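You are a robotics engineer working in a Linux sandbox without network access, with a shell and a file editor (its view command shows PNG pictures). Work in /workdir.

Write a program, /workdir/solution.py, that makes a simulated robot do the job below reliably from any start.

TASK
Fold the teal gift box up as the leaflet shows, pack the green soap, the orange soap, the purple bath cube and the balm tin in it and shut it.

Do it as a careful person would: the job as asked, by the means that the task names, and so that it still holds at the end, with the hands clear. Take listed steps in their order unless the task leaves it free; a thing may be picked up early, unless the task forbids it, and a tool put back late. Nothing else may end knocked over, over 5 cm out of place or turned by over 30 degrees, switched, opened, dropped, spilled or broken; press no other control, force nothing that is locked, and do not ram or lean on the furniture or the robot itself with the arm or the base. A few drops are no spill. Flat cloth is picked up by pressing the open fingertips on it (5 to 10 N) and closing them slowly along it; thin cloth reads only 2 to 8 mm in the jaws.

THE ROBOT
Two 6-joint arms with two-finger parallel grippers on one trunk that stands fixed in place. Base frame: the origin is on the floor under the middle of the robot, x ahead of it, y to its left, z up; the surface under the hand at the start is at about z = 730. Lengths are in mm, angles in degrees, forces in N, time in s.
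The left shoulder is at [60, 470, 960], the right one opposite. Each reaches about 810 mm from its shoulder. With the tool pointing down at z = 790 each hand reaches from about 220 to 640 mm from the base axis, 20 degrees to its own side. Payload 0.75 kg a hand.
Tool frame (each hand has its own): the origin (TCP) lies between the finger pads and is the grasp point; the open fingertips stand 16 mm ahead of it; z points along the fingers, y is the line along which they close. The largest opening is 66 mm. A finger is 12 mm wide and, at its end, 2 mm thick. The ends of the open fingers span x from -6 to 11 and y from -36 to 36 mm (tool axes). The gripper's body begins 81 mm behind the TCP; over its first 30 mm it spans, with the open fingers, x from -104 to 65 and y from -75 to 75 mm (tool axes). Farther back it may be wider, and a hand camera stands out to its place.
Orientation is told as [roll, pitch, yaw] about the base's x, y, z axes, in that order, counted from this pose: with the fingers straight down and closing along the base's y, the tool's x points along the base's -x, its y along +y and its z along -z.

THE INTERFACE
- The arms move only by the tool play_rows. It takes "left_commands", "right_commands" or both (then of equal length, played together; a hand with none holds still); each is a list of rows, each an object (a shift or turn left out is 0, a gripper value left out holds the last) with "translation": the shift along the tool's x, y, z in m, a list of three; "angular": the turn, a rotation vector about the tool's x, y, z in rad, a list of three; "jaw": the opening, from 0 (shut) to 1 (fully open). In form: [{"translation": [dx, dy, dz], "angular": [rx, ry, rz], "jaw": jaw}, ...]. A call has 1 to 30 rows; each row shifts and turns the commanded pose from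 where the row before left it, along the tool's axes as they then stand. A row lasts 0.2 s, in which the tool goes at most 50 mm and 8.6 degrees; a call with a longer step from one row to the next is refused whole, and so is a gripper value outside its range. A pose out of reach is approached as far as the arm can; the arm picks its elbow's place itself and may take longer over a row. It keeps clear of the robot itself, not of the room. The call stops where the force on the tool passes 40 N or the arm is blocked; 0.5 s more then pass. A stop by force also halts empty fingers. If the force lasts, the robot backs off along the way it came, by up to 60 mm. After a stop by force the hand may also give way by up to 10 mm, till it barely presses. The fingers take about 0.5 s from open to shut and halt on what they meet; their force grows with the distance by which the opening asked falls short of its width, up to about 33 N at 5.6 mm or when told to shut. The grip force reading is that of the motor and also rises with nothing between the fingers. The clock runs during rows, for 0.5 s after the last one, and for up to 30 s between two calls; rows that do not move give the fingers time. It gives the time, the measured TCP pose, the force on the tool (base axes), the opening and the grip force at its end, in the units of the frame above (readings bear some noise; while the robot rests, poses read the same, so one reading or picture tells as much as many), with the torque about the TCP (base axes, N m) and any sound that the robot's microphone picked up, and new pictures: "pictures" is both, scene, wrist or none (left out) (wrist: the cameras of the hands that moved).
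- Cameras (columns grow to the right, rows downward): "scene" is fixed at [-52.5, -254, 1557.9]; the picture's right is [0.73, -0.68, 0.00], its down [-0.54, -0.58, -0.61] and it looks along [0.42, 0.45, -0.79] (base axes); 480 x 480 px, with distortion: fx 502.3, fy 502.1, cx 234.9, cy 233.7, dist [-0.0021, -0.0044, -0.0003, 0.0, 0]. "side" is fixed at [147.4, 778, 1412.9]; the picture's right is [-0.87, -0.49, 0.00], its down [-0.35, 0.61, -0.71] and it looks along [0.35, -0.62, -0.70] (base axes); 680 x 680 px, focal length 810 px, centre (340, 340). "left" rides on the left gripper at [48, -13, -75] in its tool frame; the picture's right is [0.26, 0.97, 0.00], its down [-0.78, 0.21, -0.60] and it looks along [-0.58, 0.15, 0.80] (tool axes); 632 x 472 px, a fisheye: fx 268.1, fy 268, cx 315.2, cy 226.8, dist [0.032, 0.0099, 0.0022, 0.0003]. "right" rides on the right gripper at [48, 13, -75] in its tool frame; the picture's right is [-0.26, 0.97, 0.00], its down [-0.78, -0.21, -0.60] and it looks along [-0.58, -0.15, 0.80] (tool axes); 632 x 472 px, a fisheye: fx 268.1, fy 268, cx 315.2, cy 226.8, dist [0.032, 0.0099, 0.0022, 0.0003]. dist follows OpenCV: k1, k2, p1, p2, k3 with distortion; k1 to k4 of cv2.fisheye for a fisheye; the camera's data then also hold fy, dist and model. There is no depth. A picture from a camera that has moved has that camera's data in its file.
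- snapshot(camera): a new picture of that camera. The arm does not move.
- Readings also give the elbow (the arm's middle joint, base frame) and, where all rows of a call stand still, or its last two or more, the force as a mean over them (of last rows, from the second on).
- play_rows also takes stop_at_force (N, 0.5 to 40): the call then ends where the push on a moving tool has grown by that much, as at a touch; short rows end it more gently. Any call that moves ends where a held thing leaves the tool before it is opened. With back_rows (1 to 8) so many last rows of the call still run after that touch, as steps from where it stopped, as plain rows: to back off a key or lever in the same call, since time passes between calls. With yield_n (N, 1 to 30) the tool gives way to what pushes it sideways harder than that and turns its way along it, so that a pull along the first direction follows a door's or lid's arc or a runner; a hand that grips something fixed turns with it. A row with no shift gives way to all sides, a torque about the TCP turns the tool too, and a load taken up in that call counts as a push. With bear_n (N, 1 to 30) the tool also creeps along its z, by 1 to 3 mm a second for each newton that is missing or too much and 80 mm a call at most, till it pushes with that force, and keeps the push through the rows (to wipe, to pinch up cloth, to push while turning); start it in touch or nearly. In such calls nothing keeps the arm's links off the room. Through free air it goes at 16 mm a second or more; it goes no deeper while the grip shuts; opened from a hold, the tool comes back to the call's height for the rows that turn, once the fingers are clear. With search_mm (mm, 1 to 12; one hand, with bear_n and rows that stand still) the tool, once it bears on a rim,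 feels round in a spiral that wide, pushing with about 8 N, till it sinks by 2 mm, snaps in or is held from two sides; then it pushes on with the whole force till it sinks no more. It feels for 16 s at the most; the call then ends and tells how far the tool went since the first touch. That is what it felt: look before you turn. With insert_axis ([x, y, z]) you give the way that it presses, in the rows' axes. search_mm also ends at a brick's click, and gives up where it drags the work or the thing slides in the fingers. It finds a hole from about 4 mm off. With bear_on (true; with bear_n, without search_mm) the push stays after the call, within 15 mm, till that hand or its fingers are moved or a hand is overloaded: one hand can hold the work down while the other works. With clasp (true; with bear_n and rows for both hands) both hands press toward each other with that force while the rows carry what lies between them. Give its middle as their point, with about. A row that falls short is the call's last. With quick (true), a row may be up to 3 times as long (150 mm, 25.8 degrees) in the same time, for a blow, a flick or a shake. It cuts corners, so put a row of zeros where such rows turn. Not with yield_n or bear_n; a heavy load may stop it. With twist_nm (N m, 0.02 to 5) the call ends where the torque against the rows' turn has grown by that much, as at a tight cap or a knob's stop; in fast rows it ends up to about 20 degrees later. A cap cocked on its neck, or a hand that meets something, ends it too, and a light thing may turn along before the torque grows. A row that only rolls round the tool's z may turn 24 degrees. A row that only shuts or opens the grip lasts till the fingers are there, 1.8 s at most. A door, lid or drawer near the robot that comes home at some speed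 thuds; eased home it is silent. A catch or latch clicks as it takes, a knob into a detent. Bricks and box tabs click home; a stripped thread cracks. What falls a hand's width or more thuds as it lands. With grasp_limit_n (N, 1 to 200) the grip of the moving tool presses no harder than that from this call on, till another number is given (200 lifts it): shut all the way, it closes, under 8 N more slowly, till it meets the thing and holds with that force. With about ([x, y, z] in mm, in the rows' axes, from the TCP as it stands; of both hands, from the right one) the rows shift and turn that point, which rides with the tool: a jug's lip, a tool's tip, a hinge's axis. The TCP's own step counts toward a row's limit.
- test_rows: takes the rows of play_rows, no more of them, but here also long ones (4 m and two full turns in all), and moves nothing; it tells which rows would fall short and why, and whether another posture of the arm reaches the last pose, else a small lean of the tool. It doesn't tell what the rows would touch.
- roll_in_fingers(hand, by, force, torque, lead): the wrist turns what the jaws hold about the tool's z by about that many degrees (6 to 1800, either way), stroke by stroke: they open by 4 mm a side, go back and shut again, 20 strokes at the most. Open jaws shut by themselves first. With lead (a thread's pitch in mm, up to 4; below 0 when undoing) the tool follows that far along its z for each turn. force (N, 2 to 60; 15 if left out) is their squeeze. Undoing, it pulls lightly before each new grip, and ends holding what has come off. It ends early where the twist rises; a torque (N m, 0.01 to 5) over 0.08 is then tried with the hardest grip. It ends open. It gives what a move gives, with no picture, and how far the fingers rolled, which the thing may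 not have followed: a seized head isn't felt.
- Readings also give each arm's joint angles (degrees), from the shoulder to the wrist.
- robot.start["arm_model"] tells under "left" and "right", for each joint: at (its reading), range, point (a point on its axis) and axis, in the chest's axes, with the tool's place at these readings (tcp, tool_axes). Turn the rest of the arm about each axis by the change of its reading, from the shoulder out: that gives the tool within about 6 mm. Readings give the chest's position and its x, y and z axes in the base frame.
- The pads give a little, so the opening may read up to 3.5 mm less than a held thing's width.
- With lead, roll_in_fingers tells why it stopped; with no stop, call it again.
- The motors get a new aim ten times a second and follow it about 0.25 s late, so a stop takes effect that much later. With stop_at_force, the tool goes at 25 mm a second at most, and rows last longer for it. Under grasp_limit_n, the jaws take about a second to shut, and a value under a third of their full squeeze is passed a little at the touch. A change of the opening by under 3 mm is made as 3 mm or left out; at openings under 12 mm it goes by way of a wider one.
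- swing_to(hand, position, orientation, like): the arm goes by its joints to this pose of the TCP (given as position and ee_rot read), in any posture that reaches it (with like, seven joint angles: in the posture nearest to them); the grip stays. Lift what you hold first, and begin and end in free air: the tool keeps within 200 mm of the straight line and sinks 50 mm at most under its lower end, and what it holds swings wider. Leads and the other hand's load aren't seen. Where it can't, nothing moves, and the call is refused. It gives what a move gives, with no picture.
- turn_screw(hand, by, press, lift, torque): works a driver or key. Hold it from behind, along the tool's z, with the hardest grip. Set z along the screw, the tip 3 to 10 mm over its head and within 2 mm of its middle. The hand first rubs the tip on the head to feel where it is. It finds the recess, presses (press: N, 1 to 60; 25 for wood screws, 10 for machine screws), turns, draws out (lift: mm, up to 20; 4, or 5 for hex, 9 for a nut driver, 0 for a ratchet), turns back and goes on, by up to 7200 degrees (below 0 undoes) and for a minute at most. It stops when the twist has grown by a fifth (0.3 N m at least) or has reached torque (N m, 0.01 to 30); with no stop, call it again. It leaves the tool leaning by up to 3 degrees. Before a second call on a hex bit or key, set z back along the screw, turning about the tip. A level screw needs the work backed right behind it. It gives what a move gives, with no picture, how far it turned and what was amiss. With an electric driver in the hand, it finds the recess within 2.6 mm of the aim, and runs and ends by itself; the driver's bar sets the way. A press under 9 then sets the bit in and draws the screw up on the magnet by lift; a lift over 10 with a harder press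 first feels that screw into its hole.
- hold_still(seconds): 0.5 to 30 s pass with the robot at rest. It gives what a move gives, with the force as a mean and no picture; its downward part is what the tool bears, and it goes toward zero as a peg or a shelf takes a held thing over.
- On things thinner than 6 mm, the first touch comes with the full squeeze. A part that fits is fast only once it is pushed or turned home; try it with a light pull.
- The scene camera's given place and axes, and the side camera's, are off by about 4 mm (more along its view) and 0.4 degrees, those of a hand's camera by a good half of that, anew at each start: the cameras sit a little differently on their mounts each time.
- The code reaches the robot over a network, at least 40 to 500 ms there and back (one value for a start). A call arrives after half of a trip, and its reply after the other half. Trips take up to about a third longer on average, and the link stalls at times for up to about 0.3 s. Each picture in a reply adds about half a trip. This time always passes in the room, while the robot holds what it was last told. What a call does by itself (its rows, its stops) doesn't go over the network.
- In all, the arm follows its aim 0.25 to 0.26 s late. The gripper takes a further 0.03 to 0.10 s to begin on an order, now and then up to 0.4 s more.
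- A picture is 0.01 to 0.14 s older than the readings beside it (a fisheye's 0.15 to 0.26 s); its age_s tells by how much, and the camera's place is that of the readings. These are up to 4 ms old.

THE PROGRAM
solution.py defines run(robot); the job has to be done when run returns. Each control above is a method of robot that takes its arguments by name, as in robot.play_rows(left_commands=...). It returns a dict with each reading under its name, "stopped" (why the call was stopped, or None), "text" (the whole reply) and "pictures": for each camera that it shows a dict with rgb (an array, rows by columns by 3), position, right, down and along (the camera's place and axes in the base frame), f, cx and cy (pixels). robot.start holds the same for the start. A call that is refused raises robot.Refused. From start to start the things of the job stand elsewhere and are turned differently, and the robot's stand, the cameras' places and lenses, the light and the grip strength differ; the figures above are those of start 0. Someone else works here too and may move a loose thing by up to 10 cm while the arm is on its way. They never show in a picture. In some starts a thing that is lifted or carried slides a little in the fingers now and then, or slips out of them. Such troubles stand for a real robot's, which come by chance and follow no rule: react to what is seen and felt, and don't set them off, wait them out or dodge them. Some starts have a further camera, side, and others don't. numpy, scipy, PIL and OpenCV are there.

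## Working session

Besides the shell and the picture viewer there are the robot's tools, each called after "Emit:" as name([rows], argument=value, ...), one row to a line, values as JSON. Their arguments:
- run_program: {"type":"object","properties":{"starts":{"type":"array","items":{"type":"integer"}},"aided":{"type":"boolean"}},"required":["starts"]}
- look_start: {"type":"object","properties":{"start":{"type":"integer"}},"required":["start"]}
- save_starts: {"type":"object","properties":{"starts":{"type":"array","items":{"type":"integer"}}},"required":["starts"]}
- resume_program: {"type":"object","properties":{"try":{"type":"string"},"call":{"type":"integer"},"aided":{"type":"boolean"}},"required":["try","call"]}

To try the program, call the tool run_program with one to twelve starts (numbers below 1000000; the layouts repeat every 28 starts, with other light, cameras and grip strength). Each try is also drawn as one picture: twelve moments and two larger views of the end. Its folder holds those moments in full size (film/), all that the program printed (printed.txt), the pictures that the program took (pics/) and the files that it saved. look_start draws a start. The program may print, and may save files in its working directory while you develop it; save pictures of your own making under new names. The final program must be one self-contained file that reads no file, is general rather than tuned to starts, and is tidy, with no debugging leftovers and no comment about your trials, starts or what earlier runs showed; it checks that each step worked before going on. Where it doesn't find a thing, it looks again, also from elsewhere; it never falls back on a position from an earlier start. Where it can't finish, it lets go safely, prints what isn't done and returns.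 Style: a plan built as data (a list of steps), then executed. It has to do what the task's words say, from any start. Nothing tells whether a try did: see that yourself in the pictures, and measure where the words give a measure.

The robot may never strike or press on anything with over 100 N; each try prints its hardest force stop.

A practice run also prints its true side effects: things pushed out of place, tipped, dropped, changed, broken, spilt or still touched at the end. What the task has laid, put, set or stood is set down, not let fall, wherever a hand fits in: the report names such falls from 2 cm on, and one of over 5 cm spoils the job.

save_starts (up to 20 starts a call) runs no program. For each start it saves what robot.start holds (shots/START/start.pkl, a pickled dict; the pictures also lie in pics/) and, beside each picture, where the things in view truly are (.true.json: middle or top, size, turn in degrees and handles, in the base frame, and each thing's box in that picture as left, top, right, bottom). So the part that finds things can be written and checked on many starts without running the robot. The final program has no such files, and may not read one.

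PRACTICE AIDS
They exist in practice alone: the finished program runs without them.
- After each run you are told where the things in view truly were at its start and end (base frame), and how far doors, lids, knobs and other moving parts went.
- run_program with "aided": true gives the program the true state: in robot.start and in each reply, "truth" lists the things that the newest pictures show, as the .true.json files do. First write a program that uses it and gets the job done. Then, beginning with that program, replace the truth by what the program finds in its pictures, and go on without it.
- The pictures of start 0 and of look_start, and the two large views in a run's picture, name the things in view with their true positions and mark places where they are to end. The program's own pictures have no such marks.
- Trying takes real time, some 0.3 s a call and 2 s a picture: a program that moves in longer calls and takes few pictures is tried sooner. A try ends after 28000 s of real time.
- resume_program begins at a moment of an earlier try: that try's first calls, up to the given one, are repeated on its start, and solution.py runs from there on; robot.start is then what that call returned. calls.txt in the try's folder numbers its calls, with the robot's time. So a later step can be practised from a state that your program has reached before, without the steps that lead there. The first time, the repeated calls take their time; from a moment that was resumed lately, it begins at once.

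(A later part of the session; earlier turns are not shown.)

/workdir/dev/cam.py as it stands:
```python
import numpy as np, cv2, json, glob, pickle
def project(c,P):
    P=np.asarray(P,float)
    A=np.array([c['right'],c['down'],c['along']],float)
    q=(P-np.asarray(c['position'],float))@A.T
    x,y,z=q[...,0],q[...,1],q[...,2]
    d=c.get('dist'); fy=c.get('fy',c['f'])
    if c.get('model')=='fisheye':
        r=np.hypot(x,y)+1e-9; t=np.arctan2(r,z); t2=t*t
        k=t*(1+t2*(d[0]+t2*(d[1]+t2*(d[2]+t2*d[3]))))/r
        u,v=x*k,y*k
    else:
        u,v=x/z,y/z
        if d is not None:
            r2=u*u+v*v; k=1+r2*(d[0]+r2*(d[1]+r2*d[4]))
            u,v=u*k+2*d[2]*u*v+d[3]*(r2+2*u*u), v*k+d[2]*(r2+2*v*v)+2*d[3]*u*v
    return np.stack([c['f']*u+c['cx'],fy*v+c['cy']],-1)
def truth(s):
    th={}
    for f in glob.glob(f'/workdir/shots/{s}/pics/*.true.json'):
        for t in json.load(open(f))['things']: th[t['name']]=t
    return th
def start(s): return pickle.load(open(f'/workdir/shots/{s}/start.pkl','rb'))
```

```bash
cd /workdir; cat src/i_packing.py src/z_plan.py dev/tail.py dev/build.py; cat dev/exp_lever.py
```

```text
# Where each item goes in the box, in the order of packing. One that the hand which takes it can't bring there
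# is set down in the last slot, which both hands reach, and is moved on from there.
SLOTS = {"balm tin": (31, 32), "purple bath cube": (-31, 32), "orange soap": (31, -19), "green soap": (-31, -19)}
HANDOVER = SLOTS["green soap"]


def rim(item):
    """Points round an item's top face and their outward normals, as complex numbers."""
    length, width = ITEMS[item]
    if item == "balm tin":
        normals = np.exp(2j * np.pi * np.arange(24) / 24)
        return normals * width / 2, normals
    shares = np.linspace(-0.8, 0.8, 6)
    points = np.r_[length / 2 + 0.5j * width * shares, length / 2 * shares + 0.5j * width]
    normals = np.repeat([1, 1j], 6)
    return np.r_[points, -points], np.r_[normals, -normals]


def fit_item(views, item, near, floor, reach=30):
    """Place and turn of an item near a point, from its colour and the edges of its top, and how well it fits."""
    half, (points, normals) = reach + 45, rim(item)
    grid = near + np.stack(np.meshgrid(*[np.arange(-half, half + 1.0)] * 2), -1)
    colours, slopes = [], []
    for view in views:
        colours.append(cv2.GaussianBlur(from_above(view, likeness(view[0], item), floor + ITEM_HEIGHT * 0.6, grid), (0, 0), 2))
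        rgb = np.dstack([from_above(view, np.log(view[0].rgb[..., k] + 20), floor + ITEM_HEIGHT, grid) for k in range(3)])
        rgb = cv2.GaussianBlur(rgb, (0, 0), 1.0)
        slopes.append(np.dstack([cv2.Sobel(rgb, -1, 1, 0), cv2.Sobel(rgb, -1, 0, 1)]) / 8)
    colour, moves, best = np.mean(colours, 0), np.arange(-reach, reach + 1), (-1.0, None)

    def shifted(image, point):
        return image[np.ix_(half + round(point.imag) + moves, half + round(point.real) + moves)]

    for yaw in range(0, 1 if item == "balm tin" else 180, 3):
        score = 0
        for point, normal in zip(points * np.exp(1j * np.radians(yaw)), normals * np.exp(1j * np.radians(yaw))):
            score = score + shifted(colour, 0.65 * point) - shifted(colour, point + 7 * normal)
            for slope in slopes:
                part = shifted(slope, point)
                score = score + np.tanh(norm(part[..., :3] * normal.real + part[..., 3:] * normal.imag) / 0.12) / len(slopes)
        if score.max() / len(points) > best[0]:
            row, column = np.unravel_index(score.argmax(), score.shape)
            best = (score.max() / len(points), vec(near[0] + moves[column], near[1] + moves[row], yaw))
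    return best


def item_grip(turned, lean, behind):
    """In an item's frame, on its underside: jaws that lean about their closing line, away from where they grip."""
    along = -np.copysign(behind, lean) - 8 * sin(lean)
    return turn(Z, turned) @ shift(along, 0, 2 + 4.8 * sin(abs(lean))) @ turn(Y, lean) @ DOWN


def resting(place, floor):
    return shift(*place[:2], TABLE + floor) @ turn(Z, place[2])


def in_box(rig, place):
    return (np.abs(apply(inverse(rig.world.box()), (*place[:2], 0))[:2]) < (88, 56)).all()


def awkwardness(rig, hand, pose, opening):
    """The cost of coming down to a pose from above; infinite where the hand would meet the box or the table's things."""
    points = apply(pose, hand_points(opening))
    gap = rig.world.gap(points)
    if gap < 2.5 or points[:len(BULK), 2].min() < TABLE + 34:
        return np.inf
    return 25 * max(0, 8 - gap) + rig.effort(hand, [shift(z=66) @ pose, shift(z=-8) @ pose], 3.5)


def plan_transfer(rig, item, place):
    """The hand, its grip on an item at a place, the width that it holds, and the slot and the grip there."""
    length, width = ITEMS[item]
    boxed, best = in_box(rig, place), (np.inf,)
    slots = {SLOTS[item]: 0} if boxed else {HANDOVER: 220, SLOTS[item]: 0}
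    for slot, lean, hand, side in product(slots, np.arange(0.5, 38, 3), HANDS, (1, -1)):
        for turned in range(0, 360, 30 if item == "balm tin" else 90):
            held, behind = (length, 0) if turned % 180 else (width, (length - width) / 2)
            cost = slots[slot] + 6 * lean + 10 * (held - width)
            if cost < best[0]:
                grip = item_grip(turned, side * lean, behind)
                cost += awkwardness(rig, hand, resting(place, CARD if boxed else BOARD) @ grip, held + 14)
            if cost < best[0]:
                setting = item_grip(-90 * side, side * lean, behind)
                cost += awkwardness(rig, hand, rig.world.box() @ shift(*slot, CARD / 2) @ setting, held + 11)
            if cost < best[0]:
                best = (cost, hand, grip, held, slot, setting)
    if len(best) == 1:
        raise Failed(f"neither arm can take the {item} to the box")
    return best[1:]


def locate(rig, item):
    """Finds an item, from the fixed cameras and from the right hand."""
    views = rig.fixed_views()
    clear, point = find_item(views, item)
    for spot in (point if clear > 0.12 else vec(400, -120), vec(380, -250), vec(360, 40)):
        hover(rig, RIGHT, spot + (-70, 0), 170)
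        views.append(rig.view(RIGHT))
        _, point = find_item(views, item)
        fit, place = fit_item(views[-1:], item, point, TABLE + (CARD if in_box(rig, point) else BOARD))
        if fit > 0.75:
            return place
    raise Failed(f"the {item} isn't found")


def take(rig, hand, item, place, grip, held):
    """Looks at an item from close by, feels for what it lies on and grips it."""
    floor = CARD if in_box(rig, place) else BOARD
    rig.travel(hand, resting(place, 66) @ grip, 100 if hand == RIGHT else 220, jaw=OPEN)
    fit, found = fit_item([rig.view(hand)], item, place[:2], TABLE + floor, 14)
    if fit < 0.75:
        raise Failed(f"the {item} isn't where it was")
    period = {"balm tin": 1, "purple bath cube": 90}.get(item, 180)
    found[2] = place[2] + (found[2] - place[2] + period / 2) % period - period / 2
    rig.move(hand, resting(found, 50) @ grip, jaw=held + 14, grasp_limit_n=200)
    rig.settle(hand, lambda: resting(found, floor + 22) @ grip)
    rig.move(hand, resting(found, 0 if floor == BOARD else floor) @ grip, step=4, hold=2)
    felt = (rig.tip(hand) - resting(found, -2) @ grip)[2, 3]
    if felt > 15:
        raise Failed(f"a finger has landed on the {item}")
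    if floor == BOARD and felt > 5:
        rig.move(hand, resting(found, BOARD) @ grip, hold=1)
    rig.stay(hand, jaw=0, hold=5, grasp_limit_n=10)
    if abs(rig.arms[hand].width + 1 - held) > 4.5:
        raise Failed(f"the {item} isn't in the jaws")


def pack(rig, item):
    """Takes an item, sets it down in the box and looks where it lies there."""
    world, place = rig.world, rig.handed_over
    rig.handed_over = None
    if place is None:
        park(rig, LEFT, 220)
        place = locate(rig, item)
    hand, grip, held, slot, setting = plan_transfer(rig, item, place)
    park(rig, *((RIGHT,) if hand == LEFT else (LEFT, 220)))
    take(rig, hand, item, place, grip, held)

    def at(height):
        return world.box() @ shift(*slot, CARD / 2 + height) @ setting

    rig.travel(hand, at(66), 72)
    if rig.arms[hand].width < held - 8:
        raise Failed(f"the {item} has slipped out")
    rig.settle(hand, lambda: at(24), 4)
    rig.move(hand, at(-1), step=4, hold=2)
    rig.release(hand, held + 11)
    rig.move(hand, at(66), step=15)
    rig.release(hand, OPEN)
    world.loosen(3, 1)
    fit, found = fit_item([rig.look(hand) or rig.view(hand)], item, at(0)[:2, 3], TABLE + CARD, 22)
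    if fit > 0.6 and norm(apply(world.box(), (*SLOTS[item], 0))[:2] - found[:2]) < 16:
        rig.packed.add(item)
    elif fit > 0.6:
        rig.handed_over = found
def at_least(angle, *panels):
    return lambda rig: all(rig.world.angle(panel) >= angle for panel in panels)


def build_plan():
    """The steps in their order: what each is, its stroke with arguments, its check, and how many strokes it may take."""
    ears, last_ear = ("right back ear", "right front ear", "left back ear"), ("left front ear",)
    return [
        ("find the blank", survey, (), lambda rig: rig.clearance is not None, 2),
        ("lift a side", lift_a_side, (), lambda rig: max(map(rig.world.angle, SIDES)) >= LIFTED, 8),
        *((f"stand up the {side}", stand_up, (side, 86, "sides"), at_least(81, side), 9) for side in SIDES),
        ("turn in three ears", turn_ears, (ears, -55), at_least(76, *ears), 4),
        ("turn in the last ear", turn_ears, (last_ear, 74), at_least(76, *last_ear), 4),
        ("roll the front wall over and lock it", fold_front, (), lambda rig: rig.clicks and rig.world.angle("wall top") > 80, 14),
        *((f"stand up the {wing}", stand_up, (wing, 91, "wings"), at_least(86.5, wing), 10)
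          for wing in ("right lid wing", "left lid wing")),
        ("stand up the lid flap", stand_up, ("lid flap", 55, "wings"), at_least(43, "lid flap"), 8),
        ("raise the back wall", raise_back, (), at_least(25, "back wall"), 3),
        *((f"pack the {item}", pack, (item,), lambda rig, item=item: item in rig.packed, 7) for item in SLOTS),
        ("shut the lid", shut_lid, (), at_least(82, "lid", "back wall"), 4),
    ]


def let_go(rig):
    """Opens any jaws that are down at the work and lifts them clear."""
    for hand, arm in rig.arms.items():
        if rig.tip(hand)[2, 3] < TABLE + 160:
            arm.relax()
            rig.stay(hand, jaw=min(OPEN, arm.width + 18), hold=2, grasp_limit_n=200)
            rig.withdraw(hand, 25, 160)


def carry_out(rig, name, stroke, arguments, done, tries):
    """Repeats a step's stroke until its check holds; tells whether it does."""
    for _ in range(tries):
        if done(rig):
            return True
        try:
            stroke(rig, *arguments)
        except (Failed, rig.robot.Refused) as trouble:
            print(f"{name}: {trouble}")
            rig.troubled = True
            let_go(rig)
            if rig.clearance is not None:
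                rig.world.loosen(8, 3)
                park(rig, RIGHT)
                inspect(rig, 30, 200)
    return done(rig)


def execute(rig, plan):
    for number, step in enumerate(plan):
        try:
            finished = carry_out(rig, *step)
        except (Failed, rig.robot.Refused) as trouble:
            print(f"{step[0]}: {trouble}")
            finished = False
        if not finished:
            let_go(rig)
            print("Not done:", "; ".join(name for name, *_ in plan[number:]))
            return
    print("The box is folded, packed and shut.")


def run(robot):
    execute(Rig(robot), build_plan())


# ---- development harness ----
import pickle, sys, os, traceback
import types
sys.modules['built'] = types.ModuleType('built')
for _c in (Arm, Chain, World): _c.__module__ = 'built'; setattr(sys.modules['built'], _c.__name__, _c)
np.set_printoptions(precision=1, suppress=True, linewidth=250)
SHORT = {n: ''.join(w[0] for w in n.split()) for n in NAMES}; SHORT.update({'lid': 'lid', 'lid flap': 'flap'})
PLUMBING = {'call', 'play', 'follow', 'move', 'stay', 'picture', 'view', 'look', 'note', 'where', '<lambda>', '<listcomp>', 'carry_out', 'execute', 'run', '<module>', 'wrapped', 'dev_carry_out'}


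FILMED = FILM.split(',') if isinstance(FILM, str) else []


def where():
    f, out = sys._getframe(), []
    while f and f.f_code.co_name != 'run':
        if f.f_code.co_name not in PLUMBING: out.append((f.f_code.co_name, f.f_lineno))
        f = f.f_back
    return '>'.join(n for n, _ in out[::-1][-3:]) + (f':{out[0][1]}' if out else '')


def rel(g, T):
    M = inverse(g.world.box()) @ T
    return f"{M[:3,3].round(0).astype(int)}{Rotation.from_matrix(M[:3,:3]@DOWN[:3,:3].T).as_euler('xyz',degrees=True).round(0).astype(int)}"


class Dev(Rig):
    def __init__(s, robot, state=None):
        s.trace = open('trace.txt', 'w', buffering=1); s.seen = []; s.robot = robot
        if state:
            s.__dict__.update(pickle.load(open(state, 'rb'))); s.note('resumed', state); return
        s.calls = 0; s.true = {}; s.fresh = {}; s.time = 0; s.step = 0; s.offset = None
        Rig.__init__(s, robot); s.take(robot.start)

    def note(s, *a): print(s.calls, f't{s.time:.0f}', *a, file=s.trace)

    def take(s, l):
        s.fresh = {}
        for t in l.get('truth') or []:
            if t['name'] == 'teal gift box': s.fresh['box'] = (t['centre'], t['yaw'], t['tilt'])
            elif 'now' in t: s.fresh[t['name'][14:]] = t['now']
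            elif 'centre' in t and 'yaw' in t: s.fresh[t['name']] = (t['centre'], t['yaw'], t['tilt'])
        s.true.update(s.fresh)

    def believed(s):
        w = s.world
        return ' '.join(f"{SHORT[n]}={w.angle(n):.0f}" + (f"/{s.fresh[n]:.0f}" if n in s.fresh and abs(s.fresh[n] - w.angle(n)) > 1.5 else '') + (f"~{w.spread(n):.0f}" if w.spread(n) > 2.5 else '')
                        for n in NAMES[1:] if abs(w.angle(n)) > 2 or abs(s.fresh.get(n, 0)) > 2) + " @%.0f %.0f %.0f" % (*w.x[:2], wrap(w.x[2]))

    def call(s, control, **k):
        l = Rig.call(s, control, **k); s.calls += 1; s.time = l.get('time', s.time) or s.time
        if l.get('pictures'): s.take(l); s.shot = list(l['pictures'].values())[0]
        odd = {k: v for k, v in l.items() if 'reach' in k or 'short' in k or 'sound' in k or 'heard' in k}
        for h, a in s.arms.items():
            if h + '_commands' in k:
                R = s.world.box()[:3, :3]
                s.note(h[0].upper(), where(), len(k[h + '_commands']), rel(s, s.tip(h)), f"e{((s.tip(h)-s.goal(h))[:3,3]@R).round(0).astype(int)} F{(a.force@R).round(0).astype(int)} w{a.width}",
                       *(['!!', str(l['stopped'])[:110], odd] if l.get('stopped') or odd else []))
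        if FILM and (control == 'hold_still' and 'shut_lid' in where() or control == 'play_rows' and where().split(':')[0].split('>')[-1] in FILMED):
            s.call('snapshot', camera=s.fixed_cameras[-1])
            s.note('   film', where(), ' '.join(f'{SHORT[n]}={s.fresh[n]:.0f}' for n in NAMES[1:] if abs(s.fresh.get(n, 0)) > 2 and abs(s.fresh[n] - 89) > 3), s.fresh.get('box'))
        return l

    def picture(s, hand):
        p = Rig.picture(s, hand); a = s.arms[hand]
        s.seen.append(dict(call=s.calls, hand=hand, q=a.q.copy(), mount=a.mount, data={k: v for k, v in s.shot.items() if k != 'rgb'}, x=s.world.x.copy(), cov=s.world.cov.copy(),
                           looks=dict(s.world.looks), true=dict(s.true), fresh=dict(s.fresh), width=a.width, where=where()))
        return p

    def look(s, hand):
        arm, w = s.arms[hand], s.world; picture = s.picture(hand); before = w.x[:3].copy()
        share = w.observe(hand, arm.q, arm.mount, picture); s.seen[-1].update(post=w.x.copy(), share=share); text = ''
        if 'box' in s.fresh:
            c, yaw, tilt = s.fresh['box']; d = w.x[:3] - (c[0], c[1], yaw); d[2] = wrap(d[2]); text = f' err{d}' + (f' TILT{tilt}' if tilt > 1 else '')
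            wrong = [n for n in NAMES[1:] if n in s.fresh and abs(s.fresh[n] - w.angle(n)) > 6 + 2 * w.spread(n)]
            if share >= FOUND and (wrong or s.offset is not None and norm((d - s.offset) * (1, 1, 2)) > 7): text += ' MISS'
            if share >= FOUND: s.offset = d if s.offset is None else .7 * s.offset + .3 * d
        s.note('   look', hand[0], where(), f'{share:.2f}', 'LOST' if share < FOUND else '', s.believed(), f'moved{w.x[:3]-before}' + text)
        return (picture, s.tip(hand) @ arm.mount) if share >= FOUND else None

    def save(s):
        pickle.dump({k: v for k, v in s.__dict__.items() if k not in ('robot', 'seen', 'trace', 'shot')}, open(f'state_{s.calls}.pkl', 'wb'))

    def dump(s): pickle.dump((s.world.chains, s.seen), open('seen.pkl', 'wb'))


def run(robot):
    g = Dev(robot, STATE if robot.start.get('time', 0) > 1 else None); plan = build_plan()

    def wrap_stroke(number, name, stroke):
        def wrapped(rig, *a):
            rig.step = number; rig.save(); rig.dump(); rig.note('##', name, '|', rig.believed())
            if rig.time > LIMIT: raise SystemExit
            try: stroke(rig, *a)
            except (Failed, robot.Refused) as e: rig.note('FAILED', repr(e), [f.name + ':' + str(f.lineno) for f in traceback.extract_tb(e.__traceback__)][1:]); raise
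        return wrapped
    try: execute(g, [(name, wrap_stroke(i, name, stroke), *rest) for i, (name, stroke, *rest) in enumerate(plan)][g.step:UNTIL])
    except SystemExit: print('time limit')
    except Exception: print(traceback.format_exc()[-900:])
    finally: g.note('## end', g.believed()); g.step = UNTIL or g.step; g.save(); g.dump()
"""build.py [final] [state=RUN:CALL] [until=N] [limit=S] [film=0]"""
import sys, glob
def source(): return '\n\n'.join(open(f).read() for f in sorted(glob.glob('/workdir/src/[a-z]_*.py')))
def build(args):
    o = dict(a.split('=') for a in args if '=' in a); text = source()
    if 'final' not in args:
        state = None
        if 'state' in o:
            run, call = o['state'].split(':'); state = glob.glob(f'/workdir/runs/{run}*/state_{call}.pkl')[0]
        text += f"\n\nSTATE, UNTIL, LIMIT, FILM = {state!r}, {o.get('until')}, {o.get('limit', 2600)}, {o.get('film', '').strip('0')!r}\n" + open('/workdir/dev/tail.py').read().replace('pickle.load(', 'Loader(').replace("'rb')));", "'rb')).load());") + '''

class Loader(pickle.Unpickler):
    def find_class(s, module, name): return globals()[name] if name in ('Arm', 'Chain', 'World') else super().find_class(module, name)
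'''
    return text
if __name__ == '__main__': open('/workdir/solution.py', 'w').write(build(sys.argv[1:]))


SETS = [dict(more=0, squeeze=8), dict(more=4, squeeze=5)]
def run(robot):
    g = rig = Dev(robot); world = rig.world; out = open('lever.txt', 'w', buffering=1); last = {}
    plain = rig.call
    def call(control, **k):
        reply = plain(control, **k); last.update(reply); return reply
    rig.call = call
    survey(rig); k = int(abs(robot.start['pictures']['scene']['position'][0]) * 1000) % 2
    for panel in ('inner wall', 'right side', 'lid flap', 'right lid wing', 'left side', 'left lid wing'):
      for again in range(4):
        if world.angle(panel) + 1.1 * (panel == 'inner wall') * world.angle('wall top') > 14: break
        k = (k + 1) % len(SETS); P = SETS[k]; length = LENGTH[panel]; arm = rig.arms[LEFT]
        try:
            flip, pitch = rig.easiest(LEFT, LEANS, lambda lean: lever_poses(rig, panel, *lean))
            def hovering(height):
                crease, top, back, opening, tilt, _ = lever_stance(rig, panel)
                return crease @ over(-back, 7 if height is None else top + height, flip, pitch, tilt if top > 5 else -3, opening)
            approach(rig, LEFT, lambda: hovering(25), lever_stance(rig, panel)[3])
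            rig.move(LEFT, hovering(25), jaw=lever_stance(rig, panel)[3], grasp_limit_n=200)
            rig.settle(LEFT, lambda: hovering(None), look=True, within=1.8)
            crease, top, back, opening, tilt, roll = lever_stance(rig, panel); inner = 1 if flip else -1; text = [f't{top:.0f}']
            def planted(width, r, z=CARD / 2): return crease @ over(-back, z + 2.0 * sin(max(r, 0)), flip, pitch, r, width)
            def note(what, shot=False):
                if shot: rig.call('snapshot', camera=LEFT)
                F = arm.force @ crease[:3, :3]; M = vec(*last['left_torque']) @ crease[:3, 0]
                text.append(f"{what} w{arm.width - length:.1f} g{arm.grip:.0f} F{F[2]:.0f} M{M:.1f}" + (f" a{rig.fresh.get(panel, -99) + (panel == 'inner wall') * rig.fresh.get('wall top', 0):.0f}" if shot else ''))
            def tip(sign): return apply(inverse(crease) @ rig.tip(LEFT), (0, sign * inner * arm.width / 2, 0))
            if top <= 5:
                rig.move(LEFT, planted(opening, -3.3, 2.5), step=2, jaw=opening, push=-2 * Z, finger=-inner * opening / 2)
                rig.stay(LEFT, hold=1, push=-9 * Z, finger=-inner * opening / 2); low = tip(-1)[2]
                rig.move(LEFT, planted(opening, 1.0), swing=1.5, hold=1, push=-9 * Z, finger=inner * opening / 2); high = tip(1)[2]
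                tilt = np.degrees((low - high) / opening); text.append(f'level{tilt:.1f} z{low:.1f} b{-tip(1)[1] - back:.1f}')
                tilt = np.clip(tilt, -3.3, 1) - 0.2
                rig.move(LEFT, planted(opening, tilt), swing=1.5, hold=1, push=-14 * Z); note('')
            else:
                rig.move(LEFT, planted(opening, tilt), step=2, jaw=opening, push=-2 * Z, finger=inner * opening / 2)
                rig.stay(LEFT, hold=1, push=-14 * Z, finger=inner * opening / 2)
            rig.stay(LEFT, jaw=length - 5, hold=1, grasp_limit_n=9 if top <= 5 else 6, push=-14 * Z, finger=arm.finger); note('sq')
            rolls = np.r_[steps(tilt, 22, 1.8), steps(22, roll, 4)]; contact = max(top - opening * sin(max(tilt, 0)), 1) + back * sin(rolls)
            gaps = np.sqrt(length ** 2 - contact ** 2) + back * cos(rolls)
            q = rig.postures(LEFT, list(map(planted, gaps, rolls)), arm.aim)
            commands = [arm.row(p, length - 9, -Z * (14 + P['more'] * np.interp(r, (2, 10, 25, 38), (0, 1, 1, 0))), inner * gaps[-1] / 2) for p, r in zip(q, rolls)]
            reply = rig.call('play_rows', left_commands=commands, grasp_limit_n=P['squeeze'])
            if reply['stopped']: rig.recover(LEFT); text.append('STOP ' + reply['stopped'][11:17])
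            note('end', True)
            world.loosen(7, 2.5); world.expect(panel, 20, 14); width = gaps[-1]
            widths = steps(width, OPEN, 14)
            easing = [planted(w, roll - 10 * (i + 1) / len(widths), 6) for i, w in enumerate(widths)]
            rig.follow(LEFT, [planted(width, roll, 2), planted(width, roll, 4)] + easing, jaw=[None, None, *widths], grasp_limit_n=200)
            rig.release(LEFT, OPEN)
            rig.move(LEFT, crease @ over(-back - 5, length + 20, flip, pitch, roll / 2, OPEN))
            hover(rig, LEFT, crease[:2, 3] + (-60, 0), 165); rig.look(LEFT) or inspect(rig)
            print(k, SHORT[panel], f"{rig.fresh.get(panel, -99) + (panel == 'inner wall') * rig.fresh.get('wall top', 0):.0f}", *text, file=out)
        except Failed as e:
            let_go(rig); k -= 1; break
    g.dump()
```

```bash
cd /workdir; ls dev runs | head -150; cat dev/tr.py; cat dev/mock.py; cat dev/lib.py; cat dev/all.sh; cat dev/ed.py
```

```text
dev:
__pycache__
all.sh
base.py
build.py
calib.py
cam.py
draw.py
ed.py
exp.py
exp_cal.py
exp_lever.py
fitcal.py
kin.py
levers.py
lib.py
mock.py
model.py
old
pr.sh
rig.py
sheet.py
src_043
src_old
tail.py
tops.py
tr.py
why.py
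zones.py

runs:
003_start0
004_start0
005_start24
006_start24
007_start24
008_start24
009_start24
010_start24
011_start23
012_start19
013_start19
014_start19
015_start19
016_start19
017_start19
018_start19
019_start19
020_start19
021_start19
022_start19
023_start19
024_start19
025_start19
026_start19
027_start19
028_start19
029_start19
030_start19
031_start19
032_start19
033_start19
034_start19
035_start19
036_start19
037_start19
038_start19
039_start19
040_start19
041_start0
041_start19
042_start0
042_start19
043_start1
043_start13
043_start2
043_start25
043_start3
043_start4
043_start5
043_start6
043_start7
043_start8
044_start13
044_start2
044_start3
044_start5
045_start2
045_start5
046_start103
046_start15
046_start19
046_start21
046_start43
046_start47
046_start49
046_start71
046_start75
046_start99
047_start15
047_start17
047_start19
047_start2
047_start21
047_start24
047_start25
047_start7
048_start15
048_start19
048_start2
048_start21
049_start15
049_start19
049_start21
049_start43
050_start15
050_start43
050_start47
050_start49
"""tr.py RUN_START [first last] : whole lines in a range, else a digest"""
import sys,glob,re,warnings; warnings.simplefilter("ignore")
def lines(key):
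    r,s=key.split('_'); return open(glob.glob(f'/workdir/runs/{r}*_start{s}/trace.txt')[0]).read().splitlines()
def squeeze(l,last):
    out=[]
    for w in l.split():
        m=re.match(r'([a-z]+)=(-?\d+)(?:/(-?\d+))?(?:~(\d+))?$',w)
        if m:
            k=m[1]; v=int(m[2]); t=int(m[3]) if m[3] else v; sp=int(m[4] or 0)
            if abs(v-last.get(k,0))<4 and abs(v-t)<5 and sp<5: continue
            last[k]=v
        out.append(w)
    l=' '.join(out); l=re.sub(r'stopped in row (\d+) \(\w+ hand\): the (held thing left|force on the tool passed its limit at \d+).*',r'r\1 \2',l)
    l=re.sub(r'\[ +','[',l); l=re.sub(r'(stand_up|fold_front|lift_a_side|pack|turn_ears)>(?=\w)','',l); l=l.replace('approach>travel','app').replace('>travel','>tr')
    return re.sub(r'(settle|tr|app|release|withdraw|inspect|approach|grip_card):\d+',r'\1',l)
if __name__=='__main__':
    last={}; rng=list(map(int,sys.argv[2:4]))
    for l in lines(sys.argv[1]):
        n=int(l.split()[0])
        if rng:
            if '##' in l or 'look' in l or rng[0]<=n<=rng[1]: s=squeeze(l,last)
            if rng[0]<=n<=rng[1]: print(re.sub(r' t\d+','',s,count=1))
        elif re.search('##|FAILED|LOST|MISS|TILT|force on',l):
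            s=squeeze(l,last); s=re.sub(r'## (roll the front wall over and lock it|stand up the|turn in|pack the)',lambda m:'## front' if 'roll' in m[0] else '##',s); print(re.sub(r' moved\[.*?\]','',re.sub(r' t\d+','',s,count=1)))
"""kinematic stand-in for crash tests: python3 dev/mock.py [-c] START..."""
import sys; sys.path.insert(0,'/workdir/dev')
exec(open('/workdir/dev/lib.py').read())
from cam import start, truth
CHECK='-c' in sys.argv
class Mock:
    class Refused(Exception): pass
    def __init__(s,n):
        s.start=start(n); s.truth=truth(n); s.t=0; s.near={}; s.packs=[]
        s.arm={h:Arm(h,s.start) for h in HANDS}; s.T={h:a.reading@inverse(TIP) for h,a in s.arm.items()}; s.q={h:a.q for h,a in s.arm.items()}; s.w={h:66. for h in HANDS}
    def reply(s):
        l={'stopped':None,'time':s.t,'text':'','pictures':{}}
        for h in HANDS:
            T=s.T[h]; q=np.zeros(7); q[JOINTS]=s.q[h]
            l.update({h+'_position':T[:3,3],h+'_ee_rot':Rotation.from_matrix(T[:3,:3]@DOWN[:3,:3]).as_euler('xyz',degrees=True),h+'_joint angles':q,h+'_width':s.w[h],h+'_grip_force':0,h+'_torque':[0,0,0],h+'_contact_force':[0,0,0]})
        return l
    def play_rows(s,**k):
        st=[]; f=sys._getframe()
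        while f: st.append(f); f=f.f_back
        names=[f.f_code.co_name for f in st]; g=[f for f in st if f.f_code.co_name=='call'][0].f_locals['self']
        for h in HANDS:
            rows=k.get(h+'_commands') or []; assert len(rows)<=30
            for r in rows:
                t=np.array(r.get('translation',(0,0,0)))*1000; a=np.degrees(r.get('angular',(0,0,0))); assert norm(t)<=50 and norm(a)<=8.6
                s.T[h]=s.T[h]@shift(*t)@turn(a); s.q[h],e=s.arm[h].chain.solve(s.T[h]@TIP,s.q[h]); s.t+=.2
                if 'jaw' in r:
                    s.w[h]=r['jaw']*66
                    if r['jaw']==0 and h==RIGHT and 'roll_over' in names: s.w[h]=6
                    if r['jaw']==0 and 'pack' in names: s.w[h]=st[names.index('pack')].f_locals['held']-1
                    if 'pack' in names and 'release' in names and r['jaw']<1:
                        v=st[names.index('pack')].f_locals; P=g.world.box()@shift(*v['slot'],0)@v['setting']@inverse(v['grip']); s.truth[v['item']]=dict(centre=P[:3,3],yaw=np.degrees(np.arctan2(P[1,0],P[0,0])))
                        s.packs.append(f"{h[0]}{np.degrees(np.arccos(-v['grip'][2,2])):.0f}"+('x' if v['held']>40 else '')+('>' if v['slot']!=SLOTS[v['item']] else ''))
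                if CHECK:
                    tips={n:s.T[n]@TIP for n in HANDS}; out=[]
                    if norm(tips[LEFT][:3,3]-tips[RIGHT][:3,3])<330: out.append(hands(tips[LEFT],s.w[LEFT],tips[RIGHT],s.w[RIGHT],12))
                    if tips[h][2,3]<TABLE+230 and g.clearance is not None: out+=card(h,inverse(g.world.box())@tips[h],s.w[h],g.world.x[ANGLES],hmin=0 if 'travel' in names else 45,gap=12)[:1]
                    for o in out:
                        if o[0]<(12 if 'travel' in names or o[2] not in list(SHORT.values())+['table'] else 4):
                            key=(h[0],'>'.join(n for n in names[::-1] if n not in PLUMBING|{'play_rows','<module>'})[-45:],o[2]); s.near[key]=min(s.near.get(key,(99,)),o[:2])
        s.t+=.6; l=s.reply()
        if 'press_tabs' in names and LEFT+'_commands' in k and g.arms[LEFT].push[2]<-15: l['heard']='click, click'
        return l
    def hold_still(s,seconds): s.t+=seconds; return s.reply()
    def snapshot(s,camera):
        d=dict(s.start['pictures'][camera]); s.t+=.7
        if camera in HANDS:
            C=s.T[camera]@TIP@s.arm[camera].given_mount; d.update(position=C[:3,3],right=C[:3,0],down=C[:3,1],along=C[:3,2],rgb=d['rgb']*0)
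        return {'pictures':{camera:d},'time':s.t}
def observe(w,hand,*a):
    w.looks[hand]+=1
    for n in NAMES[1:]: w.expect(n,w.angle(n),.5)
    w.cov[BOX,BOX]=np.eye(3); return 1.
STIFFNESS=STIFFNESS*1e6; FRICTION=FRICTION*0; Arm.sag=lambda s,q:np.zeros(6); World.observe=observe; time.sleep=lambda t:0
def fit_item(views,item,near,floor,reach=30):
    t=m.truth[item]; return (1.,vec(*t['centre'][:2],t['yaw']))
def g_end(tr): return tr[-2].split('@')[-1]
if __name__=='__main__':
  for n in [int(a) for a in sys.argv[1:] if a[0]!='-']:
    os.makedirs(f'/tmp/mock/{n}',exist_ok=True); os.chdir(f'/tmp/mock/{n}'); m=Mock(n); t0=time.time(); print(n,end=' ')
    Dev.save=Dev.dump=lambda s:0
    run(m); tr=open('trace.txt').read().split('\n'); print('   t',round(m.t),'cpu',round(time.time()-t0),'strokes',sum('##' in l for l in tr),'carries',sum('carry' in l and 'release' in l for l in tr),*m.packs,'@',g_end(tr),flush=True)
    for l in tr:
        if 'FAILED' in l: print('   ',l[:230])
    for k,v in m.near.items(): print('    near',k,v)
"""the dev build in one namespace, for offline use"""
import sys, glob
sys.path.insert(0, '/workdir/dev')
from build import build
open('/tmp/built.py', 'w').write(build(['film=0']))
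exec(compile(open('/tmp/built.py').read(), '/tmp/built.py', 'exec'), globals())
def load(path): return Loader(open(path, 'rb')).load()
def rundir(run): return sorted(glob.glob(f'/workdir/runs/{run}*'))[-1]
_files = {}
def picture_of(run, s, hide=True):
    import json
    if run not in _files: _files[run] = [(f[:-4] + 'png', json.load(open(f))) for f in sorted(glob.glob(rundir(run) + '/pics/*.json'), key=lambda f: int(f.split('/')[-1].split('_')[0])) if f.endswith(('left.json', 'right.json'))]
    name = min(_files[run], key=lambda e: norm(vec(*e[1]['position']) - s['data']['position']) + norm(vec(*e[1]['along']) - s['data']['along']) + abs(e[1].get('age_s', 0) - s['data']['age_s']))[0]
    d = dict(s['data']); d['rgb'] = cv2.imread(name)[..., ::-1]
    p = Picture(d); p.name = name
    if hide: p.hide_fingers(s['mount'], s['width'])
    return p
def parts(hand,w):
    sy=-1 if hand=='left' else 1
    B=dict(rail=((-36,28),(-77,77),(92,128)),block=((-124,-36),(-25,25),(110,160)),stalk=((20,63),(sy*13-16,sy*13+16),(82,112)),body=((-33,33),(-33,33),(128,240)))
    for s in(1,-1):
        for h0,h1 in((0,6),(6,14),(14,24),(24,36),(36,50),(50,66),(66,92)):
            h=min((h0+h1)/2,66); B[f'f{s}_{h0}']=((-4.8-.35*h,4.8+.21*h),tuple(sorted((s*w/2,s*(w/2+2.7+.4*h)))),(h0,h1))
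    return B
_clouds={}
def cloud(hand,w,gap=6):
    key=hand,round(w),gap
    if key not in _clouds:
        P=[];N=[]
        for n,b in parts(hand,round(w)).items():
            g=np.stack(np.meshgrid(*[np.linspace(a,c,int((c-a)/gap)+2) for a,c in b],indexing='ij'),-1); m=np.ones(g.shape[:3],bool); m[1:-1,1:-1,1:-1]=0
            P.append(g[m]*(1,1,-1)); N+=[n]*m.sum()
        _clouds[key]=np.vstack(P),np.array(N)
    return _clouds[key]
def hands(TL,wl,TR,wr,gap=6):
    P,N=cloud('left',wl,gap); P=apply(inverse(TR)@TL,P)*(1,1,-1); best=(1e9,)
    for n,b in parts('right',wr).items():
        b=np.array(b,float); d=np.maximum(b[:,0]-P,P-b[:,1]); d=norm(np.maximum(d,0))+np.minimum(d.max(1),0); best=min(best,(round(d.min()),str(N[d.argmin()]),n))
    return best
def angles_of(**k):
    inv={v:n for n,v in SHORT.items()}; a=np.zeros(14)
    for s,v in k.items(): a[INDEX[inv[s]]-1]=v
    return a
def card(hand,T,w,angles,skip=(),hmin=14,gap=6):
    P,N=cloud(hand,w,gap); k=-P[:,2]>=hmin; P=apply(T,P[k]); N=N[k]; res=[(round(P[:,2].min()),str(N[P[:,2].argmin()]),'table')]
    for i,M in enumerate(placed_panels(np.eye(4),angles)):
        if SHORT[NAMES[i]] in skip: continue
        Q=apply(inverse(M),P); o=np.maximum((Q[:,:2]@BOUNDS[i,:,:2].T+BOUNDS[i,:,2]).max(1),0); d=np.hypot(o,Q[:,2]); res.append((round(d.min()),str(N[d.argmin()]),SHORT[NAMES[i]]))
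    return sorted(res)[:3]
#!/bin/bash
cd /workdir; export OMP_NUM_THREADS=1; (python3 dev/mock.py $1 $(seq 0 13) > /tmp/a.txt 2>&1 &  sleep 1; python3 dev/mock.py $1 $(seq 14 27) > /tmp/b.txt 2>&1; wait)
cat /tmp/a.txt /tmp/b.txt | sed -E 's/^ +[0-9]+ t[0-9]+ /    /' | grep -E "^[0-9]|FAILED|cpu|Error" | uniq -c | sed -E 's/^ +1 //; s/The box is folded, packed and shut./OK/' | awk '{ if ($1=="t") printf " %s\n",$0; else if ($2=="OK") printf "%s",$0; else print }' | cut -c1-190
grep -h near /tmp/a.txt /tmp/b.txt | sed -E 's/\((-?[0-9]+), .*/\1/' | awk '{k=$2$3$4; if(!(k in m)||$5<m[k])m[k]=$5; c[k]++} END{for(k in m)print k,m[k],c[k]}' | sort
import glob
def path(k): return glob.glob(f'/workdir/src/{k}_*.py')[0] if len(k)==1 else k
def sub(f,a,b,n=1):
    f=path(f); s=open(f).read(); assert s.count(a)>=1,(f,a); assert n==0 or s.count(a)==1,('ambiguous',f,a); open(f,'w').write(s.replace(a,b))
def redo(f,name,text):
    """replace a top-level function or a method"""
    import re
    f=path(f); s=open(f).read(); m=re.search(rf'^( *)def {name}\(',s,re.M); ind=m[1]
    e=re.search(rf'\n\n+(?={ind}(def|class) |[^ \n])',s[m.end():]); end=m.end()+e.start() if e else len(s)-1
    open(f,'w').write(s[:m.start()]+text.strip('\n')+s[end:])
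```

View /workdir/start0/pics/000_side.png

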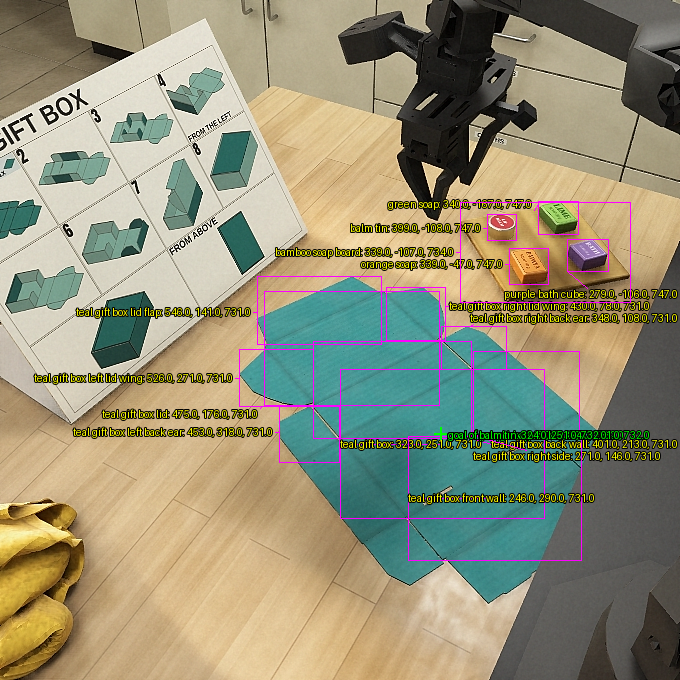

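```bash
cd /workdir; for r in 044_start13 044_start2 044_start3 044_start5 045_start2 045_start5; do echo "== $r"; head -2 runs/$r/trace.txt | cut -c1-250; wc -l runs/$r/trace.txt; done; python3 dev/tr.py 045_5 0 9999 | cut -c1-220 | head -90
```

```text
== 044_start13
== 044_start2
== 044_start3
== 044_start5
== 045_start2
== 045_start5head: cannot open 'runs/044_start13/trace.txt' for reading: No such file or directory
wc: runs/044_start13/trace.txt: No such file or directory
head: cannot open 'runs/044_start2/trace.txt' for reading: No such file or directory
wc: runs/044_start2/trace.txt: No such file or directory
head: cannot open 'runs/044_start3/trace.txt' for reading: No such file or directory
wc: runs/044_start3/trace.txt: No such file or directory
head: cannot open 'runs/044_start5/trace.txt' for reading: No such file or directory
wc: runs/044_start5/trace.txt: No such file or directory
head: cannot open 'runs/045_start2/trace.txt' for reading: No such file or directory
wc: runs/045_start2/trace.txt: No such file or directory
head: cannot open 'runs/045_start5/trace.txt' for reading: No such file or directory
wc: runs/045_start5/trace.txt: No such file or directory
Traceback (most recent call last):
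  File "/workdir/dev/tr.py", line 19, in <module>
    for l in lines(sys.argv[1]):
             ~~~~~^^^^^^^^^^^^^
  File "/workdir/dev/tr.py", line 4, in lines
    r,s=key.split('_'); return open(glob.glob(f'/workdir/runs/{r}*_start{s}/trace.txt')[0]).read().splitlines()
                                    ~~~~~~~~~~~~~~~~~~~~~~~~~~~~~~~~~~~~~~~~~~~~~~~~~~~^^^
IndexError: list index out of range
```

```bash
cd /workdir; ls dev/old dev/src_old; grep -n "def " dev/src_old/*.py | grep -i -E "lid|shut|close" ; grep -ln "shut_lid\|def shut\|def close" dev/old/* dev/src_old/* 2>/dev/null; cat dev/sheet.py
```

```text
dev/old:
hull.py
lib.py
mock.py
skills0.py
skills1.py
skills2.py
skills3.py
t1.py
t2.py
t3.py
t4.py
t5.py

dev/src_old:
a_geometry.py
b_blank.py
c_picture.py
d_world.py
e_motion.py
dev/old/skills3.py
import sys,glob,cv2,numpy as np,json
sys.path.insert(0,'/workdir/dev')
from cam import project
# sheet.py run cam first last [cols] [x y z half]
run=sorted(glob.glob(f'/workdir/runs/{sys.argv[1]}*'))[-1]; cams=sys.argv[2].split(','); a,b=int(sys.argv[3]),int(sys.argv[4]); cols=int(sys.argv[5]) if len(sys.argv)>5 else 4
W=1600//cols; out=[]
for f in sorted(glob.glob(run+'/pics/*.png')):
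    n,c=f.split('/')[-1][:-4].split('_')
    if c not in cams or not a<=int(n)<=b: continue
    im=cv2.imread(f)
    if c in('left','right'): im=im[::-1,::-1][:,40:-40]
    elif len(sys.argv)>6:
        cd=json.load(open(f[:-4]+'.json')); P=np.array(sys.argv[6:9],float); u=project(cd,P); r=int(float(sys.argv[9])*cd['f']/np.linalg.norm(P-cd['position']))
        im=cv2.getRectSubPix(im,(2*r,int(1.6*r)),(float(u[0]),float(u[1])))
    im=cv2.resize(im,(W,int(W*.8)),interpolation=cv2.INTER_CUBIC if im.shape[1]<W else cv2.INTER_AREA); cv2.putText(im,n,(4,18),0,.6,(0,0,255),2); out.append(im)
while len(out)%cols: out.append(out[0]*0)
cv2.imwrite('/tmp/m0.png',np.vstack([np.hstack(out[i:i+cols]) for i in range(0,len(out),cols)])); print(run,len(out))
```

```bash
cd /workdir; ls runs/044_start5 runs/045_start5 | head -40; cat runs/044_start5/printed.txt | head -30; cat runs/045_start5/printed.txt | head -60; grep -n "def " dev/old/skills3.py
```

```text
runs/044_start5:
cal.pkl
calls.txt
film
film.png
pics
printed.txt
solution.py

runs/045_start5:
cal.pkl
calls.txt
film
film.png
pics
printed.txt
solution.py
3:def click(g):
13:def fold(g,panel,A,s=0,press=13,h=L,wait=5,trace=True,rmax=50):
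41:def raise_back(g,to=89,sx=1):
49:def behind(g,ab,r=85,off=2,ly=None,s=0):
53:def straddle(g,th,dirn,wd,s=48,G=45,yaw=0,off=.75):
57:def span(phi,G=45,r=27):
59:def shut(g,s=48,yaw=0,PHI=112):
61:    def push(ab,r,off):
```

```bash
cd /workdir; grep -n "shut the lid" runs/043_start5/trace.txt | cut -c1-200; n=$(grep -m1 "shut the lid" runs/043_start5/trace.txt | cut -d' ' -f1); python3 dev/tr.py 043_5 $n $((n+40)) | cut -c1-200
```

```text
836:837 t1607 ## shut the lid | rs=90 ls=90 rfe=87/90 lfe=88/90 rbe=86/87 lbe=87 fw=89 wt=90 iw=90 bw=37/34 flap=51 rlw=89 llw=95 @339 126 -1
871:873 t1670 ## shut the lid | rs=90 ls=90 rfe=87/90 lfe=88 rbe=86/88 lbe=87 fw=89 wt=90 iw=90 bw=50/48~5 lid=44/49~6 flap=32/26~4 rlw=89 llw=95 @335 137 1
837 look l pack:1797 0.85 @339 126 -1 moved[2.9 1.2 -0.5] err[2.3 -1.2 0.2]
837 ## shut the lid | @339 126 -1
838 L shut_lid>park>tr 21 [-15 306 199][0 0 0] e[-1 1 0] F[1 -1 4] w66.0
839 R hold>app 22 [-68 -58 98][4 -46 88] e[2 -4 -2] F[-4 -9 3] w66.0
840 look r hold_front>hold>approach 0.59 @339 125 -1 moved[-0.2 -0.6 -0.3] err[2.1 -1.8 -0.1]
841 R shut_lid>hold_front>hold:1019 1 [-69 -54 99][3 -46 89] e[1 -1 -1] F[-4 -9 2] w0.0
842 R hold_front>hold>settle 6 [-69 -56 66][4 -46 88] e[1 -2 1] F[2 3 3] w0.0
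843 R hold_front>hold>settle 3 [-71 -57 62][4 -45 88] e[-1 -4 -4] F[-3 -7 4] w0.0
844 R hold_front>hold>settle 3 [-71 -57 62][4 -45 88] e[-1 -3 -4] F[-4 -10 4] w0.0
845 R hold_front>hold>settle 3 [-71 -56 62][4 -45 88] e[-1 -3 -3] F[-3 -7 4] w0.0
846 R shut_lid>hold_front>hold:1021 5 [-71 -55 57][3 -46 89] e[-1 -1 -1] F[-5 -9 15] w0.0
847 L shut_lid>tr 15 [58 238 74][-50 0 0] e[0 0 0] F[-2 -1 3] w0.0
848 L shut_lid:1617 5 [59 196 85][-50 0 0] e[1 2 -1] F[6 2 -6] w0.0
849 film shut_lid:1617 ([337.0, 127.0, 731.0], -1.0, 0)
850 L shut_lid:1621 22 [56 12 95][-44 1 0] e[-2 3 -3] F[-8 6 5] w0.0
851 film shut_lid:1621 lid=51 ([338.0, 128.0, 731.0], -1.0, 0)
852 L shut_lid:1623 6 [56 -11 115][-43 0 0] e[-2 4 -6] F[-1 1 -7] w66.0
853 film shut_lid:1623 flap=41 ([338.0, 128.0, 731.0], -1.0, 0)
854 L shut_lid:1625 12 [57 -12 96][-4 0 0] e[-1 1 -3] F[-7 6 1] w44.2
855 film shut_lid:1625 lid=62 flap=102 ([338.0, 128.0, 731.0], -1.0, 0)
856 R shut_lid:1627 4 [-67 -61 53][3 -46 89] e[3 3 5] F[-3 -5 5] w0.0
857 film shut_lid:1627 flap=94 ([337.0, 132.0, 731.0], 0.0, 0)
858 L shut_lid:1629 8 [56 -21 66][18 0 0] e[-2 3 -4] F[-10 12 2] w43.9
859 film shut_lid:1629 lid=80 flap=70 ([335.0, 141.0, 731.0], 2.0, 0)
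860 L shut_lid:1630 8 [56 -29 83][-22 1 0] e[-2 0 -5] F[10 -10 -5] w55.8
861 film shut_lid:1630 flap=56 ([335.0, 140.0, 731.0], 1.0, 0)
862 R shut_lid:1631 2 [-66 -99 81][3 -46 89] e[1 1 -1] F[5 10 -7] w0.0
863 film shut_lid:1631 ([335.0, 140.0, 731.0], 1.0, 0)
864 R shut_lid>park>tr 23 [-22 -414 201][1 -1 1] e[-1 2 2] F[8 7 -1] w66.0
865 L shut_lid:1633 7 [57 -33 58][-4 0 0] e[-1 2 1] F[-10 11 10] w56.1
866 film shut_lid:1633 flap=2 ([336.0, 140.0, 731.0], 1.0, 0)
867 L shut_lid>withdraw 7 [57 -33 160][-3 1 -1] e[-1 2 -9] F[0 0 -6] w55.8
869 film shut_lid>wait:793 bw=75 lid=50 flap=26 ([336.0, 140.0, 731.0], 1.0, 0)
870 L shut_lid>hover>tr 6 [48 -36 193][1 0 1] e[0 3 -6] F[-9 12 -3] w65.6
872 L inspect>hover>tr 5 [48 -37 194][1 0 1] e[0 2 -5] F[-4 4 1] w65.6
873 look l shut_lid>inspect 0.84 bw=50/48~5 lid=44/49~6 flap=32/26~4 @335 137 1 moved[-4.4 12.2 1.9] err[-1.3 -2.6 -0.2]
873 ## shut the lid | bw=50/48~5 lid=44/49~6 flap=32/26~4 @335 137 1
874 L shut_lid>park>tr 14 [0 294 199][0 0 -1] e[1 2 0] F[0 0 4] w65.6
875 R hold>app 22 [-69 -55 100][4 -46 88] e[1 -2 1] F[-5 -10 4] w66.0
876 look r hold_front>hold>approach 0.70 flap=31/26 llw=95/-1 @337 138 1 moved[1.8 0.6 -0.2] err[0.6 -1.9 -0.3] MISS
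877 R shut_lid>hold_front>hold:1019 1 [-72 -55 101][4 -46 89] e[0 0 1] F[-5 -9 3] w0.0
```

```bash
cd /workdir; sed -n 41,100p dev/old/skills3.py; ls runs/043_start5/pics | tail -60 | grep png | tr '\n' ' '
```

```text
def raise_back(g,to=89,sx=1):
    w=g.world; a0=w.angle('back wall')
    P=lambda a,out=0:w.box()@turn(X,a,vec(0,59.6,0))@tool(sx*87.3,183,30,90,0,42+a/9)@shift(z=-out)
    g.travel(L,P(a0,50),jaw=40,height=TABLE+110); g.look(L); g.settle(L,lambda:P(a0,22),within=2,looks=0); g.move(L,P(a0),step=8,hold=1)
    g.stay(L,jaw=0,hold=3,grasp_limit_n=12); g.say('pinched')
    for b0,b1 in((a0,35),(35,to)): g.follow(L,[P(a) for a in steps(b0,b1,5)],hold=1); g.say(f'back {b1}')
    pause(g,4); rest=.57*to-2
    g.follow(L,[P(a) for a in steps(to,rest,6)]); g.stay(L,jaw=26,hold=1,grasp_limit_n=200); g.release(L,26); g.move(L,P(rest,55)); g.say('let go')
def behind(g,ab,r=85,off=2,ly=None,s=0):
    p=vec(s,59.6,0)+polar(53.9,min(ab,90))+polar(r,ab)+polar(off,ab-90)
    return g.world.box()@tool(*p,90,0,np.interp(ab,(45,90,135,180),(55,48,30,8)) if ly is None else ly)

def straddle(g,th,dirn,wd,s=48,G=45,yaw=0,off=.75):
    """rear finger's inner tip corner on the lid, G from its end"""
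    p=vec(s,59.6,53.9)+polar(111.7-G,90+th)+polar(off,th)
    return shift(*p)@turn(X,th+dirn-90)@shift(0,-wd/2,0)@turn(Z,yaw)@DOWN
def span(phi,G=45,r=27):
    x,y=G+r*cos(phi)+.75*sin(phi),r*sin(phi)-.75*cos(phi)+.75; return np.degrees(np.arctan2(y,x)),np.hypot(x,y)
def shut(g,s=48,yaw=0,PHI=112):
    w=g.world; a=w.angle('back wall'); B=w.box()
    def push(ab,r,off):
        p=vec(s,59.6,0)+polar(53.9,min(ab,90))+polar(r,ab)+polar(off,ab-90)
        return B@tool(*p,yaw,0,np.interp(ab,(45,90,140),(50,50,44)))
    g.travel(L,shift(0,35,0)@push(a,105,25),jaw=0,height=TABLE+220); g.move(L,push(a,105,25)); g.say('behind')
    g.follow(L,[push(x,np.interp(x,(50,80,140),(105,90,67)),np.interp(x,(40,90,140),(14,3,1))) for x in [a]+list(steps(a,140,5))],hold=1); g.say('140')
    S=lambda th,d,x:B@straddle(g,th,d,x,s,yaw=yaw)
    ws=[14,28,42,56,66]; g.follow(L,[S(50,-4,x) for x in ws],jaw=ws,hold=1); g.say('open')
    D=[(d,66) for d in(2,8,14)]+[span(p) for p in steps(50,PHI,8)]
    g.follow(L,[S(50,d,x) for d,x in D],jaw=[x for d,x in D],hold=1); g.say('folded')
    d,x=D[-1]
    for t0,t1 in((50,62),(62,71)): g.follow(L,[S(t,d,x) for t in steps(t0,t1,3)],hold=1); g.say(f'in {t1}')
    g.follow(L,[S(71,d-6,x+10)]+[S(71,e,x+12) for e in steps(d-6,-4,6)],jaw=x+12,hold=1); g.say('rolled back'); x+=12
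    g.move(R,shift(z=6)@g.goal(R),step=3); g.move(R,shift(0,-40,40)@g.goal(R)); g.say('holder gone')
    g.follow(L,[S(t,-4,x) for t in steps(71,91,4)],hold=2); g.say('shut')
    g.move(L,shift(z=5)@g.goal(L),step=2); g.move(L,shift(0,60,90)@g.goal(L)); g.say('away'); pause(g,20); g.say('later')
915_side.png 917_side.png 919_side.png 921_side.png 923_side.png 925_side.png 929_side.png 932_side.png 934_left.png 936_left.png 939_right.png 945_side.png 947_side.png 949_side.png 951_side.png 953_side.png 955_side.png 957_side.png 959_side.png 962_side.png 965_side.png 967_left.png 969_left.png 971_left.png 973_left.png 975_left.png 978_left.png 980_left.png 982_left.png 984_left.png 
```

```bash
cd /workdir; python3 dev/sheet.py 043_start5 side 915 932 4 350 130 790 150
```

```text
/workdir/runs/043_start5 8
```

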